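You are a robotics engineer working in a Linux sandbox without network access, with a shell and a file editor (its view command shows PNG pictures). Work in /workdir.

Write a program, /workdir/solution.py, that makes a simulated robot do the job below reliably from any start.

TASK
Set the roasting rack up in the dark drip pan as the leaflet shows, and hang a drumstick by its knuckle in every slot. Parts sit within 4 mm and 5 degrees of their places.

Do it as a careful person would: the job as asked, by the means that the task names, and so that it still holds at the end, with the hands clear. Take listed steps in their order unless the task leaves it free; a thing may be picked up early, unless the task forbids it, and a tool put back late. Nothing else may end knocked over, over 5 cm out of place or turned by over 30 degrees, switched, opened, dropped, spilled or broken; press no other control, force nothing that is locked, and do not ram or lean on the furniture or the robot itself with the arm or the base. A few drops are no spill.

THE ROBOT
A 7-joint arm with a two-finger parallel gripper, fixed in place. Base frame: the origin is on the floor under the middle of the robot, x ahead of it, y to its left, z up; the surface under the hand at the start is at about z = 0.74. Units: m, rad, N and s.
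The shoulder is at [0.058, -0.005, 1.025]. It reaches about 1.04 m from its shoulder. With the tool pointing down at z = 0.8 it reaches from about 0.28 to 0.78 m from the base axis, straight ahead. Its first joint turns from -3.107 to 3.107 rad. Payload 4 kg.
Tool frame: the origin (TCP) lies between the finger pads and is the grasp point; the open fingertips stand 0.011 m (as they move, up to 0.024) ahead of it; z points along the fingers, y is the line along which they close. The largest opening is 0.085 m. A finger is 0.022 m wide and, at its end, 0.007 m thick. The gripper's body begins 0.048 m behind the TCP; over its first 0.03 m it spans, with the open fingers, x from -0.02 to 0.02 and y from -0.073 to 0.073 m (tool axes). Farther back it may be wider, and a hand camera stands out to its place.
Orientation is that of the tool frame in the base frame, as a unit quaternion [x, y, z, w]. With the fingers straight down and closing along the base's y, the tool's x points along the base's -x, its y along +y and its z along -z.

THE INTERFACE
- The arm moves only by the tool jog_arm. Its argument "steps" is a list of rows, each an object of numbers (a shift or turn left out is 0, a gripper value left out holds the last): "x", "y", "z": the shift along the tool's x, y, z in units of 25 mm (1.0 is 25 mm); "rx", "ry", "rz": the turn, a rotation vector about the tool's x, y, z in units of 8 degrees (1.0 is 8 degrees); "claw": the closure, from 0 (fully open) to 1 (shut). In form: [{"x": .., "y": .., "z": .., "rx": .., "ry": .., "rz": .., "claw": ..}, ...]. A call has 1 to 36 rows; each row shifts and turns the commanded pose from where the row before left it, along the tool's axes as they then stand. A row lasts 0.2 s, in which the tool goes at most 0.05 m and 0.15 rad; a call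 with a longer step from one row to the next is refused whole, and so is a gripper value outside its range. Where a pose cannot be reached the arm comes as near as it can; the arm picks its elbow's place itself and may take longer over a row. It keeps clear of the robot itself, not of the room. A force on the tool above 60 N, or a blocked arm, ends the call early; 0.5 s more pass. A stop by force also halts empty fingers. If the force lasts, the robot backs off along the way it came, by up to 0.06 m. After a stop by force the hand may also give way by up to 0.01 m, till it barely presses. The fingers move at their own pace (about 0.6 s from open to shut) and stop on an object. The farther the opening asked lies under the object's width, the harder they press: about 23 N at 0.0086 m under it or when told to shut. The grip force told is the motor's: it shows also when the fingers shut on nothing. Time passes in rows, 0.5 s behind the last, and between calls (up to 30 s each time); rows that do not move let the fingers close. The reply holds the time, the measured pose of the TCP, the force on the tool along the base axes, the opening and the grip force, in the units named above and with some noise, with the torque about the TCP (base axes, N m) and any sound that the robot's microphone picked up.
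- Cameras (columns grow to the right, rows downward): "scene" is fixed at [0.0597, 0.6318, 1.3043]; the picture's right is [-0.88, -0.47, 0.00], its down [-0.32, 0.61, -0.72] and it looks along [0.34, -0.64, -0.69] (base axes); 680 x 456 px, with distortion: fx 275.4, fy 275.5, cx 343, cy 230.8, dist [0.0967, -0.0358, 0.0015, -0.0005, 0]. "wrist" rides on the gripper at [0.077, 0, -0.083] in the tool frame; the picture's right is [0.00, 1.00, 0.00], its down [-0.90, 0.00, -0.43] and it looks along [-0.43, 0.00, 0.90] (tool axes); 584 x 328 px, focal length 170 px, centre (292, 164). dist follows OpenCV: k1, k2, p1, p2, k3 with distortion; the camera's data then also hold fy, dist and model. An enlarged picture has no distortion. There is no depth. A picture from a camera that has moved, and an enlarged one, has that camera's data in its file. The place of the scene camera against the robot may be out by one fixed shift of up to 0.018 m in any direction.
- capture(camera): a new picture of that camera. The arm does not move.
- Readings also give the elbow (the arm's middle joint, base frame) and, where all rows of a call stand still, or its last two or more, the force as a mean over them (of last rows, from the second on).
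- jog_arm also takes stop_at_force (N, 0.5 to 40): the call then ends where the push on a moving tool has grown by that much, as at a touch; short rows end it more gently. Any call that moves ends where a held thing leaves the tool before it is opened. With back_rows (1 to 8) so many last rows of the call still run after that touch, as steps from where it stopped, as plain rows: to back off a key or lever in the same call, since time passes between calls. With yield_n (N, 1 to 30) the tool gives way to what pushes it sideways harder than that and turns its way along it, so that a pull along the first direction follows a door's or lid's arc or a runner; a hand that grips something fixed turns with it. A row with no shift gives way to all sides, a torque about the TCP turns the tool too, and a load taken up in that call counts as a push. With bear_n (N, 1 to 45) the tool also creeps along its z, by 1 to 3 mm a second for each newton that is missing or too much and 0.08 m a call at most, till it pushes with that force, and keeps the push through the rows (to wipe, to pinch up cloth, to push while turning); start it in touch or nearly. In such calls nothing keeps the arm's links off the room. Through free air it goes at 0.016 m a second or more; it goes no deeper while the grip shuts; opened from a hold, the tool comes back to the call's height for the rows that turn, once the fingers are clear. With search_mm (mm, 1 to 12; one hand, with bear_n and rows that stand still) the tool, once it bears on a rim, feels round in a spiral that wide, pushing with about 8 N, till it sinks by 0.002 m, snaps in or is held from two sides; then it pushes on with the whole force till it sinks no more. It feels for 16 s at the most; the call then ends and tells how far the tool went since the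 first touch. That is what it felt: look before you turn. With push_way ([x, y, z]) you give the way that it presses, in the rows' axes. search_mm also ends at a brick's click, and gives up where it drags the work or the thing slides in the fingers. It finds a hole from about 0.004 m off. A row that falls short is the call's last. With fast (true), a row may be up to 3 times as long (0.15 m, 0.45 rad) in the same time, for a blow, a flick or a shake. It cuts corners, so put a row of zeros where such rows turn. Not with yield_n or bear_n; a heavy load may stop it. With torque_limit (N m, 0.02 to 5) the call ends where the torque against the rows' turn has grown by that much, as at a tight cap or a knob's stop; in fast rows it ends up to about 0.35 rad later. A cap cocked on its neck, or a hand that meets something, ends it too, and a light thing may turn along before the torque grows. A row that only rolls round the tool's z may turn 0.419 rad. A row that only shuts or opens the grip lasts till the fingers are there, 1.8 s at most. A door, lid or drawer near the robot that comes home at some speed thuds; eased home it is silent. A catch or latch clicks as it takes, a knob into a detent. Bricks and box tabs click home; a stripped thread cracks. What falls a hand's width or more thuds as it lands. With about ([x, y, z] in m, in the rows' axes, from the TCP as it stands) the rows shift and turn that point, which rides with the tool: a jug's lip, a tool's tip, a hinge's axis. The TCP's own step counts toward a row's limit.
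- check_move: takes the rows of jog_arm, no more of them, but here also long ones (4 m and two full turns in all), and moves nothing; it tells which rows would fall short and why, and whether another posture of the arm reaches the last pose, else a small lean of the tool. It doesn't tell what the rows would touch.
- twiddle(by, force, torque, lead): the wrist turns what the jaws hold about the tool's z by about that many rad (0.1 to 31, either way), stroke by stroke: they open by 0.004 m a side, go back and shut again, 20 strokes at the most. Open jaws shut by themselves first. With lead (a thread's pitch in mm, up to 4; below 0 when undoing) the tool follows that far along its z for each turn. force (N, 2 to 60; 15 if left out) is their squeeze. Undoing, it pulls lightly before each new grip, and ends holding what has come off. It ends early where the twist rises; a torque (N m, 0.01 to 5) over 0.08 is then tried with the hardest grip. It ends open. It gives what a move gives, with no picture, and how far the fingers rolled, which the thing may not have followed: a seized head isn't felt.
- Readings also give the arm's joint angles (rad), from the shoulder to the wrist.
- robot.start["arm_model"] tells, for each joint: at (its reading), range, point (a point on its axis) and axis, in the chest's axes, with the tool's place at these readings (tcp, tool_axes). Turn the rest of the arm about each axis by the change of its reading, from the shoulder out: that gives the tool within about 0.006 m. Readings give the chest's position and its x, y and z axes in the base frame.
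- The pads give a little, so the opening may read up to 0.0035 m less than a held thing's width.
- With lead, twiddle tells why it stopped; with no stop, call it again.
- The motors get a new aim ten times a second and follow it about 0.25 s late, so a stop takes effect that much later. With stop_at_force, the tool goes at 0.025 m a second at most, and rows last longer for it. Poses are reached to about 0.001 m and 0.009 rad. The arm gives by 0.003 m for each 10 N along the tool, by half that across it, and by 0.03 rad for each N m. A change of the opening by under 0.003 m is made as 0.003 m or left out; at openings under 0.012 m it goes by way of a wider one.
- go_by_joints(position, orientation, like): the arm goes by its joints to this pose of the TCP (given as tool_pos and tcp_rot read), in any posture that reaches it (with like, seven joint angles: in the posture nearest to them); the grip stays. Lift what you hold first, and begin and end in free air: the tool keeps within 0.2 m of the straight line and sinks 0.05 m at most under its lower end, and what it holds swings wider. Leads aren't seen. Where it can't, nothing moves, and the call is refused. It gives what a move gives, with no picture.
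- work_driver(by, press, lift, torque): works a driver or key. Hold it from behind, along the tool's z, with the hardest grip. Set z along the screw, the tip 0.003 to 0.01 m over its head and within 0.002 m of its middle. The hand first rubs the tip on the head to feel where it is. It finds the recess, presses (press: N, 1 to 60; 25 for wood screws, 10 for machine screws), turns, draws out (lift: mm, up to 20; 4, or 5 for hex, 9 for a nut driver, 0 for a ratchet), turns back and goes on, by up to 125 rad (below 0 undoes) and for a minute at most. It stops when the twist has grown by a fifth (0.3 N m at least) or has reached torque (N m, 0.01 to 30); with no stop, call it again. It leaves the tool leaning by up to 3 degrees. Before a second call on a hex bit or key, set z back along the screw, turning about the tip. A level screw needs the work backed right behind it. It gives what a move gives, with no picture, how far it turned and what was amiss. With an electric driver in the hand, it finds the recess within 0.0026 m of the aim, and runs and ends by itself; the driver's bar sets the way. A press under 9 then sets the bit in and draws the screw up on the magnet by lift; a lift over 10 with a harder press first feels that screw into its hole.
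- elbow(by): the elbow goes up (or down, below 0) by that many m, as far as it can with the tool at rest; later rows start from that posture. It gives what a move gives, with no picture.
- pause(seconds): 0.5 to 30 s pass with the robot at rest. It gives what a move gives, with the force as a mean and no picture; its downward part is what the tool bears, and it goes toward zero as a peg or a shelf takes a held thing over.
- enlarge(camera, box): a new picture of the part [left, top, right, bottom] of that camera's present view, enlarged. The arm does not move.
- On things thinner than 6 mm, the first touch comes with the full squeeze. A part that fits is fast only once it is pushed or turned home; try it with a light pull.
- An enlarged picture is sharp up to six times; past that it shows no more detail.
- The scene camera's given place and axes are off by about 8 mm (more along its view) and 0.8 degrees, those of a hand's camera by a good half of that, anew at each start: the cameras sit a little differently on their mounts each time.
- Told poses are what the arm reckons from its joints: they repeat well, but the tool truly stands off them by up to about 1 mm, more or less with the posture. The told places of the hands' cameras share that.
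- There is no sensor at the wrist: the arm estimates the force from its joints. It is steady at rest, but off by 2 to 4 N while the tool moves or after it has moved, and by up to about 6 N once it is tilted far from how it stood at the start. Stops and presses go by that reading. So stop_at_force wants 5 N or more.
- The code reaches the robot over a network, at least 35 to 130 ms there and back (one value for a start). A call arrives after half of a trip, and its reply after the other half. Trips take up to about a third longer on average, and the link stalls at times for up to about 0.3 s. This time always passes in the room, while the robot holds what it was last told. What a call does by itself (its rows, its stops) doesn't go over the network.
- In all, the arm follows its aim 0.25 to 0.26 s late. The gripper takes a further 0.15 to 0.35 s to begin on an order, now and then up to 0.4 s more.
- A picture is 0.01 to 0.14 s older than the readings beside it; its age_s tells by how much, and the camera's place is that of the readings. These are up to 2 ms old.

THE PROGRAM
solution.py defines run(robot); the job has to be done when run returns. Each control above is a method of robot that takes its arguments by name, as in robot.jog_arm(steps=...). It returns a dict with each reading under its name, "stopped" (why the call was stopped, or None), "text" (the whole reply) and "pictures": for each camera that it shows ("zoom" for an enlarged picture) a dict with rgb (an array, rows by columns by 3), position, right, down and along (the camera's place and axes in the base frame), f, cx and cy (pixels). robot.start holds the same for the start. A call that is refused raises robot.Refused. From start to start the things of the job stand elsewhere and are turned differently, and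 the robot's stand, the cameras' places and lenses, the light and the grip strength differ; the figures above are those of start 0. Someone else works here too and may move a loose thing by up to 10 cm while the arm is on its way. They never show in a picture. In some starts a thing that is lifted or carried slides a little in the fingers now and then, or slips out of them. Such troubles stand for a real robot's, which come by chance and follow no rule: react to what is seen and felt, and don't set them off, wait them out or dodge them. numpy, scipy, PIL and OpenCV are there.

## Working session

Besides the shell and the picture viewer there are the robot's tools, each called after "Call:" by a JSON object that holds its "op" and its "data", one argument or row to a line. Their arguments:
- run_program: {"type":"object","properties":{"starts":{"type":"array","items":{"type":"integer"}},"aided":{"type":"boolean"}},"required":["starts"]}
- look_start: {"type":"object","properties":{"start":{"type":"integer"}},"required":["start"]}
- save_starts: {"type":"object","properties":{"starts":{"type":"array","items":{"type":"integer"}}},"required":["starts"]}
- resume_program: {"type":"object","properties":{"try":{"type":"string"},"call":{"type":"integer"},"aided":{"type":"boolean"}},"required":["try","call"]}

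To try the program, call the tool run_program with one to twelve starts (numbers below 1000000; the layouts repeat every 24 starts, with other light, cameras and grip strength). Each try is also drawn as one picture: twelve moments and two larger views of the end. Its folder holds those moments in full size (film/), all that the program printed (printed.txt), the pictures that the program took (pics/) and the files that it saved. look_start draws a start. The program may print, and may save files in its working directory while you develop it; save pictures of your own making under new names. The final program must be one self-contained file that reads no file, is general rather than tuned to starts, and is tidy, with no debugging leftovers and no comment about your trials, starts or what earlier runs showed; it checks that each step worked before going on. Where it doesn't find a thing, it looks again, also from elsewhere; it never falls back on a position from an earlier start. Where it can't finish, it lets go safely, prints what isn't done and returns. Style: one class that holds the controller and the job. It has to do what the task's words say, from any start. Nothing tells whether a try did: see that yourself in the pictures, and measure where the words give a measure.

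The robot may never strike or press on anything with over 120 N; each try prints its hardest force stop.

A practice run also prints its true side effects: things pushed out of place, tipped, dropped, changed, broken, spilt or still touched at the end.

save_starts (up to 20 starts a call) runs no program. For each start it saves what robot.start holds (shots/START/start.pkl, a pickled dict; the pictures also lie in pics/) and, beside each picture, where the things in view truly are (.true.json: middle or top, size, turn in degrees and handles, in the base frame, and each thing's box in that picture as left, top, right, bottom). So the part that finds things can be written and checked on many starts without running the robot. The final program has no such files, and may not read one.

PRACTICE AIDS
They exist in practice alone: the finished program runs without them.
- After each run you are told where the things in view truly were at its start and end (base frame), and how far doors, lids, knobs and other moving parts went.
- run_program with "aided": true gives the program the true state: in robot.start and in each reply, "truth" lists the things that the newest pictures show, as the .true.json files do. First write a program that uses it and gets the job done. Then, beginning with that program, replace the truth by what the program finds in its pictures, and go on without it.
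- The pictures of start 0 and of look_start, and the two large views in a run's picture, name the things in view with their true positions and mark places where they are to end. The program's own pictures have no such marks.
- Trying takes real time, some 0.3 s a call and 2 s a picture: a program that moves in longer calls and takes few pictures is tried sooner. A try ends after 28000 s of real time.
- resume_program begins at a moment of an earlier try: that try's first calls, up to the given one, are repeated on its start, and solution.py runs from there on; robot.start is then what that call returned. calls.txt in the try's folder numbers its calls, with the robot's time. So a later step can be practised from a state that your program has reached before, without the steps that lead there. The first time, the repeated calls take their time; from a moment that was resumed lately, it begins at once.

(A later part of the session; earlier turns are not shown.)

```bash
cd /workdir && wc -l dev/*.py && sed -n 1,260p dev/job.py
```

```text
   147 dev/arm.py
    42 dev/base.py
     8 dev/cal.py
   162 dev/core.py
    17 dev/cp.py
    68 dev/dry.py
    13 dev/ed.py
    15 dev/eg.py
    10 dev/end.py
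    37 dev/ex1.py
    10 dev/exh.py
    28 dev/ff.py
    24 dev/ff2.py
    26 dev/fm0.py
     9 dev/fm1.py
    15 dev/fm2.py
    13 dev/fm3.py
    25 dev/fp.py
    75 dev/geo.py
    31 dev/inh.py
   894 dev/job.py
    12 dev/kd.py
    34 dev/kin.py
    21 dev/kn.py
    22 dev/kv.py
    18 dev/ky.py
    33 dev/lab.py
    18 dev/lf0.py
    25 dev/lf1.py
    12 dev/lf2.py
    18 dev/lf3.py
   112 dev/log.py
    10 dev/mk.py
    12 dev/mont.py
    13 dev/multi.py
    14 dev/mv.py
     4 dev/off.py
   183 dev/p1.py
   217 dev/p2.py
   211 dev/p3.py
    32 dev/plan_test.py
    97 dev/proto.py
    32 dev/see.py
   173 dev/shapes.py
     6 dev/show.py
    16 dev/sl.py
     8 dev/so.py
    23 dev/sp.py
     9 dev/sp2.py
    13 dev/sp3.py
     8 dev/sp4.py
    13 dev/st.py
    20 dev/t_drop.py
    20 dev/t_drop2.py
    14 dev/t_slide.py
    15 dev/tp.py
   214 dev/vis.py
  3371 total

# ---------------------------------------------------------------- the job

def by_faces(x, lean):
    """A frame held by the faces of its bar, from above."""
    grasp = shift(x, 0, 0.111) @ turn(Y, -lean) @ pose((0, 0, 0), -UP, -X)
    return SimpleNamespace(grasp=grasp, opening=0.034, beyond=0.0, widths=(0.004, 0.01), merit=9)


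def by_edges(lean, x, way):
    """A frame held by the edges of its bar with the very tips of the fingers, which go on beyond that if there is room."""
    depth = (0.002 - 0.011 * abs(np.sin(np.radians(lean)))) / np.cos(np.radians(lean)) - finger_tip(0.034)
    grasp = shift(x, 0, 0.1095) @ turn(UP, lean) @ pose((0, depth, 0), Y, way * X)
    return SimpleNamespace(grasp=grasp, opening=0.034, beyond=0.012, widths=(0.021, 0.028), merit=4)


def by_leg(z, lean, roll, x, way):
    """A frame held by a leg, which serves only to bring it into the open."""
    grasp = shift(x, 0, z) @ turn(UP, roll) @ turn(X, lean) @ pose((0, 0.001 - finger_tip(0.017), 0), Y, way * UP)
    return SimpleNamespace(grasp=grasp, opening=0.017, beyond=0.008, widths=(0.003, 0.009), merit=0)


FRAME_HOLDS = [by_faces(*how) for how in ((0.001, 32), (0, 40), (-0.01, 44), (-0.02, 46))]
FRAME_HOLDS += [by_edges(*how) for how in itertools.product((0, 15, -15, 30, -30, 42, -42), (0, 0.011, -0.011), (1, -1))]
FRAME_HOLDS += [by_leg(*how) for how in itertools.product((0.075, 0.055, 0.035), (0, 20, -20), (0, 25, -25), (0.042, -0.042), (1, -1))]
TIPPED_FRAMES = [shift(0, 0, 0.11 - drop) @ turn(Y, pitch) @ shift(0, 0, -0.11) for drop in (0, 0.003) for pitch in np.arange(-4.5, 5, 1.5)]
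SHIFTED_FRAMES = [shift(x) for x in np.arange(-0.024, 0.025, 0.002)]
TURNED_FRAMES = [shift(0.003 * x, 0.003 * y) @ turn(UP, 4 * yaw) for x in range(-2, 3) for y in range(-3, 4) for yaw in range(-2, 3)]
FRAME_LAID = shift(0, 0.07, 0.005) @ turn(UP, 180) @ turn(X, -90)
PLATE_GRASP = shift(0, 0, 0.028) @ turn(X, 14) @ pose((0, 0, 0), -UP, Y)
BELLY = SimpleNamespace(at=shift(), grasp=pose((0, 0.011, 0), -Y, UP), opening=0.058, shut=0.0365, widths=(0.0385, 0.048))
SHANK = SimpleNamespace(at=shift(0, 0, 0.053), grasp=pose((0, 0.017, 0), -Y, UP), opening=0.036, shut=0.0115, widths=(0.0125, 0.024))
PLATE_SEAT, HAND_BACK = shift(0, 0, 0.129), shift(0, 0, -0.075)
KNUCKLE_X, KNUCKLE_Z = 0.036, 0.0065
WIDE_OPEN, EDGEWISE, SEAT = 0.0855, 0.015, 0.004
FIRM_GRIP = 22  # newtons: holds a drumstick and doesn't crush it


class RackBuilder:
    """Moves the arm, looks and does the job. A step that doesn't work raises RuntimeError and is tried anew."""

    def __init__(self, robot):
        self.robot, self.arm = robot, make_arm(robot.start)
        self.held = self.way_out = None
        self.read(robot.start)
        self.parted_at = self.tool
        self.lens = make_view(robot.start["pictures"]["wrist"])
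        self.camera, self.mount = inv(self.tool) @ self.lens.told, np.eye(4)
        self.board = self.pan = self.stand = self.plate = self.leaflet = None
        self.spare_frames, self.frames, self.lying, self.hung = [], {}, [], {}
        self.built, self.upset, self.patience = False, False, 30

    def build(self):
        left = self.work()
        self.let_go()
        print(f"Not done: {', '.join(left)}." if left else "Done: the rack stands and eight drumsticks hang in it.")

    def work(self):
        """Does the leaflet's steps. Gives a list of what isn't done."""
        parts = [("finding the pan", self.survey), ("the far frame", self.set_frame, 1), ("the near frame", self.set_frame, -1),
                 ("the plate", self.set_plate)]
        for name, *step in parts:
            if not self.attempt(name, *step):
                return [f"{name} and all that follows it"]
        self.built = True
        for _ in range(2):
            done = {"setting the left knuckles right": self.fill(-1), "setting the right knuckles right": self.fill(1),
                    "centring the plate": self.attempt("the plate", self.centre_plate),
                    "the last look": self.attempt("the last look", self.inspect)}
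            if len(self.hung) == 8 and all(done.values()):
                break
        return [name for name in done if not done[name]] + [f"{8 - len(self.hung)} of the drumsticks"] * (len(self.hung) < 8)

    def attempt(self, name, step, *args, tries=5):
        """Tells whether a step worked within some tries. All steps share one stock of patience."""
        for _ in range(min(tries, self.patience)):
            try:
                if self.upset:
                    self.recover()
                step(*args)
                return True
            except (RuntimeError, self.robot.Refused) as trouble:
                print(f"Trouble with {name}: {trouble}")
                self.patience, self.upset = self.patience - 1, True
        return False

    def recover(self):
        """Brings the hand into free air, lays down what can be taken anew, and looks what the rack has come to."""
        self.back_out()
        if self.held and self.held.body is not FRAME_BODY:
            self.put_down()
        if self.built:
            self.inspect()
        elif self.stand is not None and len(self.frames) < 2:
            self.find_rack()
        self.upset = False

    def let_go(self):
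        """Leaves the hand empty and clear. What can't be brought back is lowered where it is."""
        with suppress(RuntimeError, self.robot.Refused):
            self.back_out()
            if self.held:
                self.put_down()
        with suppress(RuntimeError, self.robot.Refused):
            if self.held:
                self.lower(moved(self.tool, (BOARD - self.tool[2, 3]) * UP))

    # ------------------------------------------------------------ moving

    def read(self, reply):
        self.tool = shift(*reply["tool_pos"])
        self.tool[:3, :3] = Rotation.from_quat(reply["tcp_rot"]).as_matrix()
        self.joints, self.width, self.squeeze = np.array(reply["joint angles"]), reply["gripper_width"], reply["gripper_force"]
        stopped = reply.get("stopped")
        if self.held and (self.width < self.held.least_width or "left the tool" in (stopped or "")):
            self.held, self.parted_at = None, self.tool
            raise RuntimeError("it slipped out of the fingers")
        return stopped

    def jog(self, *way, step=0.03, **limits):
        """Goes straight through these poses. Tells why it stopped short, if it did."""
        rows = []
        for A, B in zip((self.tool, *way), way):
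            distance, angle = gap(A, B)
            count = int(max(distance / step, angle / 6.5)) + 1
            poses = [between(A, B, k / count) for k in range(count + 1)]
            rows += [untwist(inv(P) @ Q) / np.repeat([0.025, np.radians(8)], 3) for P, Q in zip(poses, poses[1:])]
        for first in range(0, len(rows), 36):
            steps = [dict(zip(("x", "y", "z", "rx", "ry", "rz"), row.tolist())) for row in rows[first:first + 36]]
            stopped = self.read(self.robot.jog_arm(steps=steps, **limits))
            if stopped:
                return stopped
        return None

    def go(self, *way, **options):
        stopped = self.jog(*way, **options)
        distance, angle = gap(self.tool, way[-1])
        if distance > 0.006 or angle > 3:
            raise RuntimeError(stopped or "the arm fell short")

    def back_out(self):
        way_out, self.way_out = self.way_out, None
        if way_out is not None:
            self.jog(way_out, step=0.015)

    def grip(self, width):
        self.read(self.robot.jog_arm(steps=[{"claw": float(np.clip(1 - width / WIDE_OPEN, 0, 1))}]))

    def take(self, thing, body, opening, widths):
        """Shuts the fingers to an opening on the thing at this pose, whose body is a set of points."""
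        self.grip(opening)
        if not widths[0] < self.width < widths[1]:
            self.grip(widths[1] + 0.012)
            raise RuntimeError("the fingers didn't close on it")
        self.held = SimpleNamespace(grasp=inv(thing) @ self.tool, body=body, least_width=widths[0], home=thing)

    def release(self, opening):
        self.held, self.parted_at = None, self.tool
        self.grip(opening)

    def put_down(self, height=0.06):
        """Sets the held thing down: a drumstick at a free place, a part where it came from."""
        down = self.free_place() if self.held.body is SKIN else self.held.home @ self.held.grasp
        self.travel(moved(down, height * UP), down)
        self.lower(down)

    def lower(self, down):
        """Goes down till the held thing touches, lets it go and comes back."""
        self.way_out = self.tool
        self.jog(down, step=0.01, stop_at_force=6)
        self.release(self.width + 0.014)
        self.back_out()

    def ground(self):
        """The level things that a drumstick may lie on."""
        if self.board is None:
            return [(shift(0, 0, BOARD), (0.15, -1, -0.1), (1.5, 1, 0))]
        boxes = [(self.board, *box) for box in TOP_BOXES] + [(self.pan, *box) for box in PAN_BOXES]
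        return boxes + [(self.stand, *STAND_BOX)] * (self.stand is not None)

    def seated(self):
        return [self.pan @ seat for seat in self.frames.values()]

    def hanging(self):
        return [self.plate @ knuckle @ inv(KNUCKLE_AT) for knuckle in self.hung.values()]

    def leaflet_box(self):
        """The room that the leaflet takes or, till it has been looked for, may take."""
        if self.leaflet is None:
            return self.board @ LEAFLET_ZONE[0], *LEAFLET_ZONE[1:]
        return self.leaflet @ LEAFLET_LEAN, *LEAFLET_BOX

    def room(self, without=None):
        """What stands in the hand's way, as far as it is known."""
        boxes = self.ground()
        if self.board is not None:
            boxes.append(self.leaflet_box())
        for frame in self.spare_frames + self.seated():
            boxes += [(frame, *box) for box in FRAME_BOXES if frame is not without]
        if self.plate is not None and self.plate is not without:
            boxes += [(self.plate, *box) for box in PLATE_BOXES]
        return SimpleNamespace(boxes=boxes, sticks=[T for T in self.lying if T is not without] + self.hanging())

    def travel(self, goal, *then):
        """Goes to a pose by the lowest way that is free, and in a posture that also suits the poses that follow it."""
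        room, points = self.room(), hand_points(self.width)[::3]
        if self.held:
            points = np.vstack([points, carry(inv(self.held.grasp), self.held.body)])
        self.get_clear(room, points)
        last, margin = posture(self.arm, [goal, *then], self.joints)
        routes = []
        for level, straight in itertools.product((0.0, 0.87, 0.9, 0.94, 0.98, 1.03, 1.09, 1.15), (bool(self.held), not self.held)):
            route = plan_route(self.arm, self.joints, last, level, straight)
            routes.append((freedom(self.arm, room, points, route), route))
            if routes[-1][0] > 0.7:
                break
        worth, route = max(routes, key=lambda route: route[0])
        if worth < 0.3 or margin < 0.03:
            self.get_clear(room, points, clearance(room, carry(self.tool, points)) + 0.005)
            raise RuntimeError("there is no free way")
        for joints in route[1:]:
            self.swing(joints)
        if gap(self.tool, goal)[0] > 0.006:
            self.go(goal)

    def get_clear(self, room, points, enough=0.005):
        """Draws the hand back, by short straight steps, from what it is too close to for a swing of the arm."""
        def freeness(way):
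            return sum(clearance(room, carry(self.tool @ shift(*part * way), points)) for part in (0.3, 0.6, 1)) - 0.1 * way[2]

        ways = [0.02 * unit(way) for way in itertools.product((0, 1, -1), (0, 1, -1), (0, -1)) if any(way)]
        for _ in range(8):
            if clearance(room, carry(self.tool, points)) >= min(enough, 0.03):
                return
            best = max(range(len(ways)), key=lambda k: freeness(ways[k]))
            goal = self.tool @ shift(*ways[best])
            self.jog(goal, step=0.01, stop_at_force=8)
            if gap(self.tool, goal)[0] > 0.01:
                del ways[best]
        raise RuntimeError("the hand is hemmed in")

    def swing(self, joints, halvings=3):
        """Goes evenly by the joints, in pieces so short that the robot has no cause to choose another way."""
        half = (self.joints + joints) / 2
        middle, goal = tool_at(self.arm, half), tool_at(self.arm, joints)
        if gap(middle, between(self.tool, goal, 0.5))[0] < 0.1 and middle[2, 3] > min(self.tool[2, 3], goal[2, 3]) - 0.03 or not halvings:
            try:
                stopped = self.read(self.robot.go_by_joints(position=goal[:3, 3].tolist(), like=joints.tolist(),
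                                                            orientation=Rotation.from_matrix(goal[:3, :3]).as_quat().tolist()))
            except self.robot.Refused:
                if not halvings:
                    self.go(goal)
                    return
            else:
                if stopped:
                    raise RuntimeError(stopped)
                return
        self.swing(half, halvings - 1)
        self.swing(joints, halvings - 1)
```

```bash
cd /workdir && sed -n 260,560p dev/job.py
```

```text
    # ------------------------------------------------------------ looking

    def look(self, points=None):
        """A view by the hand's camera, enlarged to these points if some are given."""
        self.lens.pose, box = self.tool @ self.camera @ self.mount, np.zeros((2, 2))
        if points is not None:
            pixels = project(self.lens, points)[0]
            box = np.clip([pixels.min(0) - 12, pixels.max(0) + 12], 0, self.lens.free.shape[::-1])
        if (box[1] - box[0]).min() > 20:
            reply, name = self.robot.enlarge(camera="wrist", box=box.ravel().tolist()), "zoom"
        else:
            reply, name = self.robot.capture(camera="wrist"), "wrist"
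        hand = [carry(self.tool, [(x, *point) for x in span for point in outline]) for outline, span in hand_parts(self.width)[:12]]
        return make_view(reply["pictures"][name], self.mount, hand)

    def face(self, target, distance, yaw=0, lean=0):
        """Brings the camera over a target, turned and leaning about as asked. Tells whether there is such a place."""
        for more_yaw, more_lean in itertools.product((0, 15, -15, 30, -30), (0, 10, -10, 20, -20)):
            eye = target @ turn(UP, yaw + more_yaw) @ turn(X, lean + more_lean) @ shift(0, 0, distance) @ turn(X, 165)
            tool = eye @ inv(self.camera)
            if posture(self.arm, [tool])[1] > 0.12 and clearance(self.room(), carry(tool, hand_points(self.width))) > 0.03:
                self.travel(tool)
                return True
        return False

    def views(self, target, distance, points=None, yaw=0):
        """Views of a target, each from another place."""
        for more_yaw, lean, farther in ((0, 0, 0), (45, 15, 0.03), (-45, 15, 0.03), (0, -15, 0.08)):
            if self.face(target, distance + farther, yaw + more_yaw, lean):
                yield self.look(points)

    def search_pan(self, view, region, half):
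        """The pan, with its y away from the robot, or None."""
        outward = np.degrees(np.arctan2(region[1, 3], region[0, 3]))
        guesses = search(view, RIM, shift(0, 0, BOARD), region, half, np.arange(outward - 180, outward, 3), count=3)
        pan, score = best_fit([view], RIM, guesses, (8, 8, 0, 0, 0, 2), WIDE_REACHES)
        return pan if score > 0.4 and colour_at(view, carry(pan, SOCKETS * (0.8, 0.6, 0))).max() < 130 else None

    def survey(self):
        """Finds the pan, and by it how the hand's camera sits on its mount."""
        ahead = shift(0.5, 0.15, BOARD)
        scene = make_view(self.robot.capture(camera="scene")["pictures"]["scene"])
        rough = self.search_pan(scene, ahead, (0.3, 0.4))
        for view in self.views(ahead @ turn(UP, -70) if rough is None else rough, 0.42):
            pan = self.search_pan(view, ahead, (0.3, 0.4))
            if pan is not None and fit_pan([self.look(carry(pan, 1.2 * corners(*PAN_BOX)))], pan, loose=1.0)[2] >= 3:
                break
        else:
            raise RuntimeError("the pan isn't in sight")
        self.board = self.pan = pan
        views, sides = [], []
        for x, distance, yaw in ((0.2, 0.36, 0), (0, 0.24, 80), (0, 0.42, 0), (0, 0.24, -80), (-0.24, 0.36, 0)):
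            self.face(pan @ shift(x), distance, yaw)
            views.append(self.look(carry(pan, corners(*PAN_BOX))))
            if x:
                sides.append(self.look())
        mount = self.mount
        for _ in range(2):
            pan, change, count = fit_pan(views, pan, loose=1.0)
            mount = mount @ change
            for view in views + sides:
                view.pose = view.told @ mount
        if count < 14:
            raise RuntimeError("the views of the pan disagree")
        self.board, self.pan, self.mount = pan, pan, mount
        for view in sides:
            self.spot_sticks(view)

    def find_leaflet(self):
        """Looks where the leaflet stands, so that what has fallen before it can be seen and reached."""
        places = itertools.product(np.arange(-0.12, 0.13, 0.03), np.arange(0.19, 0.29, 0.02), range(-16, 17, 8))
        guesses = [self.board @ shift(x, y, -0.012) @ turn(UP, yaw) for x, y, yaw in places]
        for view in self.views(self.board @ shift(0, 0.17), 0.36):
            hide(view, [carry(self.plate, corners(*PLATE_BOXES[0]))] if self.built else [])
            leaflet, score = best_fit([view], LEAFLET, guesses, (15, 15, 0, 0, 0, 4), (0.02, 0.01, 0.005, 0.003))
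            if score > 0.6 and shows(view, carry(leaflet, LEAFLET.outline(UP)[0])) > 0.6:
                self.leaflet = leaflet
                return

    def spot_pan(self, view):
        """Follows the pan, which may have moved. Tells whether the view shows it."""
        pan, score = fit([view], RIM, self.pan, (8, 8, 0, 0, 0, 2), WIDE_REACHES)
        if score < 0.65:
            pan = self.search_pan(view, self.pan, (0.15, 0.15))
        if pan is None:
            return False
        self.pan = fit_pan([view], pan if pan[:3, 1] @ self.pan[:3, 1] > 0 else pan @ turn(UP, 180))[0]
        return score >= 0.65

    def find_rack(self):
        """Looks where the pan is and which frames stand in it. Those that were set there have to."""
        standing = {}
        for view in self.views(self.pan, 0.33, carry(self.pan, corners((-0.07, -0.14, 0), (0.07, 0.14, 0.13))), yaw=80):
            if self.spot_pan(view):
                fits = {end: self.fit_frame(view, self.pan @ shift(0, end * 0.122, SEAT)) for end in (1, -1)}
                standing.update({end: inv(self.pan) @ frame for end, (frame, score) in fits.items() if score > 0.55})
                self.frames.update(standing)
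                if len(standing) == len(self.frames):
                    return
        self.frames = standing
        raise RuntimeError("the pan or a frame in it isn't in sight")

    @staticmethod
    def fit_frame(view, feet):
        return best_fit([view], FRAME, [feet @ turn(X, lean) for lean in (-2, 0, 2)], (0.7, 0.7, 0, 1.5, 0, 0.3), REACHES[2:])

    def spot_stand(self, view):
        """Follows the stand and the frames in it. Tells whether the view shows it."""
        stand, score = (None, 0) if self.stand is None else fit([view], STAND, self.stand, (5, 5, 0, 0, 0, 3))
        if score < 0.6:
            guesses = search(view, STAND, self.board @ shift(0, 0, 0.03), self.board, (0.5, 0.2), np.arange(-45, 45, 3), count=2)
            stand, score = best_fit([view], STAND, guesses, (5, 5, 0, 0, 0, 3))
        if score >= 0.6:
            places = [stand @ shift(0, y, -0.025) for y in (0.04, -0.04)]
            self.stand, self.spare_frames = stand, [frame for frame in places if self.fit_frame(view, frame)[1] > 0.55]
        return score >= 0.6

    def find_fallen_frame(self):
        """Looks for a frame that has fallen, first where it left the hand, then closely at it. Gives its pose, or None."""
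        standing = [carry(T, FRAME_BODY) for T in self.spare_frames + self.seated()]
        lying = [self.board @ shift(0, 0, z) @ turn(X, pitch) @ shift(0, 0, -0.08)
                 for z, pitch in ((0.008, 90), (0.02, 110), (0.02, 70), (0.04, 90))]
        places = [pose(np.r_[self.parted_at[:2, 3], BOARD], UP, self.board[:3, 0]), self.board @ shift(0.3), self.board @ shift(-0.1)]
        for view in (view for place in places for view in self.views(place, 0.33, yaw=40)):
            hide(view, standing)
            guesses = [T for F in lying for T in search(view, BARE_FRAME, F, self.board, (0.6, 0.3), np.arange(0, 360, 5))]
            guesses = [T for F in guesses for T in tilted(F, FRAME_MIDDLE, (0, -12, 12), (0, -20, 20))]
            frame, score = best_fit([view], BARE_FRAME, guesses, (5, 8, 5, 8, 5, 8), (0.01, *REACHES[:4]))
            self.spot_sticks(view)
            if score > 0.68:
                middle = pose(carry(frame, FRAME_MIDDLE), UP, self.board[:3, 0])
                views = list(self.views(middle, 0.22, carry(middle, corners((-0.08, -0.08, 0), (0.08, 0.08, 0)))))
                for tilt, reaches in ((12, WIDE_REACHES), (4, REACHES), (0, REACHES)):
                    guesses = tilted(frame, FRAME_MIDDLE, {0, -tilt, tilt}, {0, -tilt, tilt})
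                    frame, score = best_fit(views, BARE_FRAME, guesses, (10, 15, 10, 10, 10, 10), reaches)
                if score > 0.4:
                    return frame
        return None

    def spot_plate(self, view):
        """Finds the plate where it lies: on the board, or else on other things. Tells whether the view shows it."""
        spread = (8, 8, 10, 6, 6, 4)
        plate, score = (None, 0) if self.plate is None else fit([view], PLATE, self.plate, spread, WIDE_REACHES)
        for heights, tilts in (((0.003,), (0, 7, -7)), ((0.025, 0.05, 0.085, 0.13), (0, 15, -15, 30, -30))):
            if score < 0.7:
                flat = [self.board @ shift(0, 0, z) for z in heights]
                guesses = [T for F in flat for T in search(view, PLATE, F, self.board, (0.6, 0.25), np.arange(0, 180, 3), 2, 0.004)]
                guesses = [T for F in guesses for T in tilted(F, (0, 0, 0), tilts[:3], tilts)]
                plate, score = best_fit([view], PLATE, guesses, spread, WIDE_REACHES)
        plate, score = fit([view], PLATE, plate, spread)
        if score >= 0.62:
            self.plate = plate
        return score >= 0.62

    def spot_sticks(self, view):
        """Brings the list of lying drumsticks up to date where the view shows them."""
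        def in_view(stick, share):
            return shows(view, carry(stick, SKIN)) > share and gap(stick, view.pose)[0] < 0.48

        found, axis, ground = [], np.outer(np.linspace(-0.03, 0.05, 9), UP), self.ground()
        leaflet, *box = self.leaflet_box()
        hide(view, [carry(leaflet, corners(*box))] + [carry(T, SKIN) for T in self.hanging()])
        if self.built:
            hide(view, [carry(self.plate, corners(*box)) for box in PLATE_BOXES])
        likely = search(view, STICKS[0], self.board @ LYING, self.board @ shift(0, 0.045), (0.55, 0.255), np.arange(0, 360, 6), 14, 0.004)
        for stick in self.lying + likely:
            if is_flesh(view, carry(stick, axis)):
                guesses = [settled(stick, ground) @ turn(Y, yaw) for yaw in (0, 12, -12, 180)]
                stick = best_fit([view], BRIGHT_STICK, guesses, (12, 0, 8, 0, 12, 0), (0.02, 0.015, 0.01, 0.007))[0]
                stick, score = fit_stick(view, [settled(stick, ground), guesses[0]], (4, 0.5, 4, 1, 5, 0), (0.008, 0.005, 0.004))
                if score > 0.7 and in_view(stick, 0.65) and is_flesh(view, carry(stick, axis)):
                    found.append((score, stick))
        unseen = [T for T in self.lying if not in_view(T, 0.9) or all(is_flesh(view, carry(T, part)) for part in np.split(axis, 3))]
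        self.lying = []
        for stick in [stick for _, stick in sorted(found, key=lambda item: -item[0])] + unseen:
            if clearance(SimpleNamespace(boxes=[], sticks=self.lying), carry(stick, axis)) > 0.002:
                self.lying.append(stick)

    def follow_plate(self, view):
        """Follows the plate on its frames, and with it the whole rack. Tells whether the view shows it."""
        hide(view, [carry(self.plate @ T, corners((-0.012, -0.012, -0.004), (0.012, 0.012, 0.004))) for T in self.hung.values()])
        spread = (3, 3, 1, 0, 0, 1)
        plate, score = best_fit([view], PLATE, around(self.plate), spread, REACHES[2:])
        if score < 0.62:
            guesses = search(view, PLATE, self.plate, self.plate, (0.12, 0.12), np.arange(-45, 46, 3), 2, 0.004)
            elsewhere = best_fit([view], PLATE, around(*guesses), spread, REACHES[2:])
            if elsewhere[1] > score + 0.15:
                plate, score = elsewhere
        distance = gap(plate, self.plate)[0]
        if score < (0.45 if distance < 0.005 else 0.65):
            return False
        plate[2, 3] = self.plate[2, 3]
        if distance > 0.005:
            self.pan = plate @ inv(self.plate) @ self.pan
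        self.plate = plate
        return True

    # ------------------------------------------------------------ the rack

    def set_frame(self, end):
        if end not in self.frames:
            if not self.held:
                self.pick_frame(end)
            self.seat_frame(end)
        self.find_rack()

    def pick_frame(self, end):
        """Takes a frame: one that has fallen first, else one from the stand."""
        views = self.views(self.board @ shift(0.22), 0.36)
        all_there = any(self.spot_stand(view) and len(self.spare_frames) + len(self.frames) >= 2 for view in views)
        fallen = None if all_there else self.find_fallen_frame()
        self.spare_frames += [] if fallen is None else [fallen]
        frame, hold = self.plan_frame(end, self.spare_frames if fallen is None else [fallen])
        grasp, stand = frame @ hold.grasp, self.stand
        self.grip(hold.opening)
        self.travel(grasp @ shift(0, 0, -0.07), grasp, moved(grasp, 0.05 * UP))
        if fallen is None:
            still = self.spot_stand(self.look(carry(stand, corners((-0.06, -0.06, -0.03), (0.06, 0.06, 0.11)))))
            frame = self.stand @ inv(stand) @ frame
        else:
            still = fit([self.look()], BARE_FRAME, frame, (2, 2, 2, 2, 2, 2), REACHES[1:])[1] > 0.4
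        if not still or gap(frame @ hold.grasp, grasp)[0] > 0.012:
            raise RuntimeError("the frame isn't where it was")
        grasp, self.way_out = frame @ hold.grasp, self.tool
        self.go(grasp @ shift(0, 0, -0.045))
        self.jog(grasp @ shift(0, 0, hold.beyond), step=0.015, stop_at_force=8)
        depth = (inv(grasp) @ self.tool)[2, 3]
        if depth < -0.006:
            raise RuntimeError("something is in the fingers' way")
        self.take(self.tool @ inv(hold.grasp @ shift(0, 0, depth)), FRAME_BODY, 0, hold.widths)
        self.spare_frames = [T for T in self.spare_frames if gap(T, frame)[0] > 0.02]
        self.way_out = moved(self.tool, (0.045 if fallen is None else 0.1) * UP)
        self.back_out()
        if not hold.merit:
            self.held.home = self.pan @ FRAME_LAID
            self.put_down(0.13)
            raise RuntimeError("it lay badly and has been laid down anew")

    def plan_frame(self, end, frames):
        """Which of these frames to take and how, so that the hand has room and reach both there and in the pan."""
        plans = []
        for (rank, hold), frame, yaw in itertools.product(enumerate(FRAME_HOLDS), frames, (0, 180)):
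            places = frame @ turn(UP, yaw), self.pan @ (shift(0, end * 0.122, SEAT) if hold.merit else FRAME_LAID)
            ways = [[moved(T, 0.05 * UP), T, T @ shift(0, 0, -0.03), T @ shift(0, 0, -0.07)] for T in (P @ hold.grasp for P in places)]
            margin = min(posture(self.arm, way)[1] for way in ways)
            if margin > 0.03:
                room, hand = self.room(without=frame), hand_points(hold.opening)
                tips, rest = (swept(points, ways[0] + ways[1]) for points in (hand, hand[hand[:, 2] < -0.03]))
                free = clearance(SimpleNamespace(boxes=[], sticks=room.sticks), tips)
                if clearance(room, tips) > -0.004 and clearance(room, rest) > 0.004:
                    plans.append((1000 * min(free, 0.002) + 60 * min(margin, 0.12) + hold.merit - 0.01 * rank, places[0], hold))
        if not plans:
            raise RuntimeError("no frame is in reach")
        return max(plans, key=lambda plan: plan[0])[1:]

    def seat_frame(self, end):
        """Lowers the held frame into its sockets. The height at which it stops tells whether it is in."""
        for tries, (x, y) in enumerate(((0, 0), (0, 0), (0.003, 0), (-0.003, 0), (0, 0.004), (0, -0.004))):
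            self.hold_over_pan(end)
            if self.width > EDGEWISE:
                self.measure_frame(FRAME_FEET, TURNED_FRAMES, (3, 3, 0.3, 0.2, 0.2, 3))
            elif tries or self.measure_frame(FRAME_END, TIPPED_FRAMES, (1.5, 0.5, 1, 0.2, 1, 0)) < 0.72:
                self.level_frame()
                self.measure_frame(FRAME_END, SHIFTED_FRAMES, (2, 0.5, 0.7, 0.2, 0.5, 0))
            seat = self.pan @ shift(x, y + end * 0.122, SEAT)
            down = seat @ self.held.grasp
            self.jog(moved(down, 0.068 * UP))
            self.way_out = self.tool
            self.go(moved(down, 0.062 * UP))
            self.jog(moved(down, -0.005 * UP), step=0.005, stop_at_force=10)
            height = self.tool[2, 3] - down[2, 3]
            if height < 0.008:
                self.release(self.width + 0.02)
                self.frames[end], self.way_out = inv(self.pan) @ seat, self.tool @ shift(0, 0, -0.07)
                self.back_out()
                return
            if height < 0.021:
                self.take_anew(down)
            self.back_out()
        raise RuntimeError("the legs don't go into the sockets")

    def hold_over_pan(self, end):
        """Brings the frame to where its feet show well, and looks whether the pan has stayed."""
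        seat = shift(0, end * 0.122)
        over = shift(0, 0, 0.06) @ (seat if self.width > EDGEWISE else shift(-0.043, 0.02))
        for last in (False, True):
            self.travel(self.pan @ over @ self.held.grasp, self.pan @ seat @ self.held.grasp)
            view = self.look()
            hide(view, [carry(self.tool @ inv(self.held.grasp), corners(*box)) for box in FRAME_BOXES])
            seen, score = fit([view], RIM, self.pan, (3, 3, 0, 0, 0, 0.5))
            if last or score > 0.5 and gap(seen, self.pan)[0] < 0.003:
                return
            self.find_rack()

    def level_frame(self):
        """Stands the frame on the pan's floor and takes it anew there, which undoes a slide in the fingers."""
        before, down = self.tool, self.pan @ shift(0, 0, SEAT) @ self.held.grasp
        self.go(moved(down, 0.056 * UP))
        self.way_out = self.tool
        self.jog(moved(down, -0.005 * UP), step=0.005, stop_at_force=8)
```

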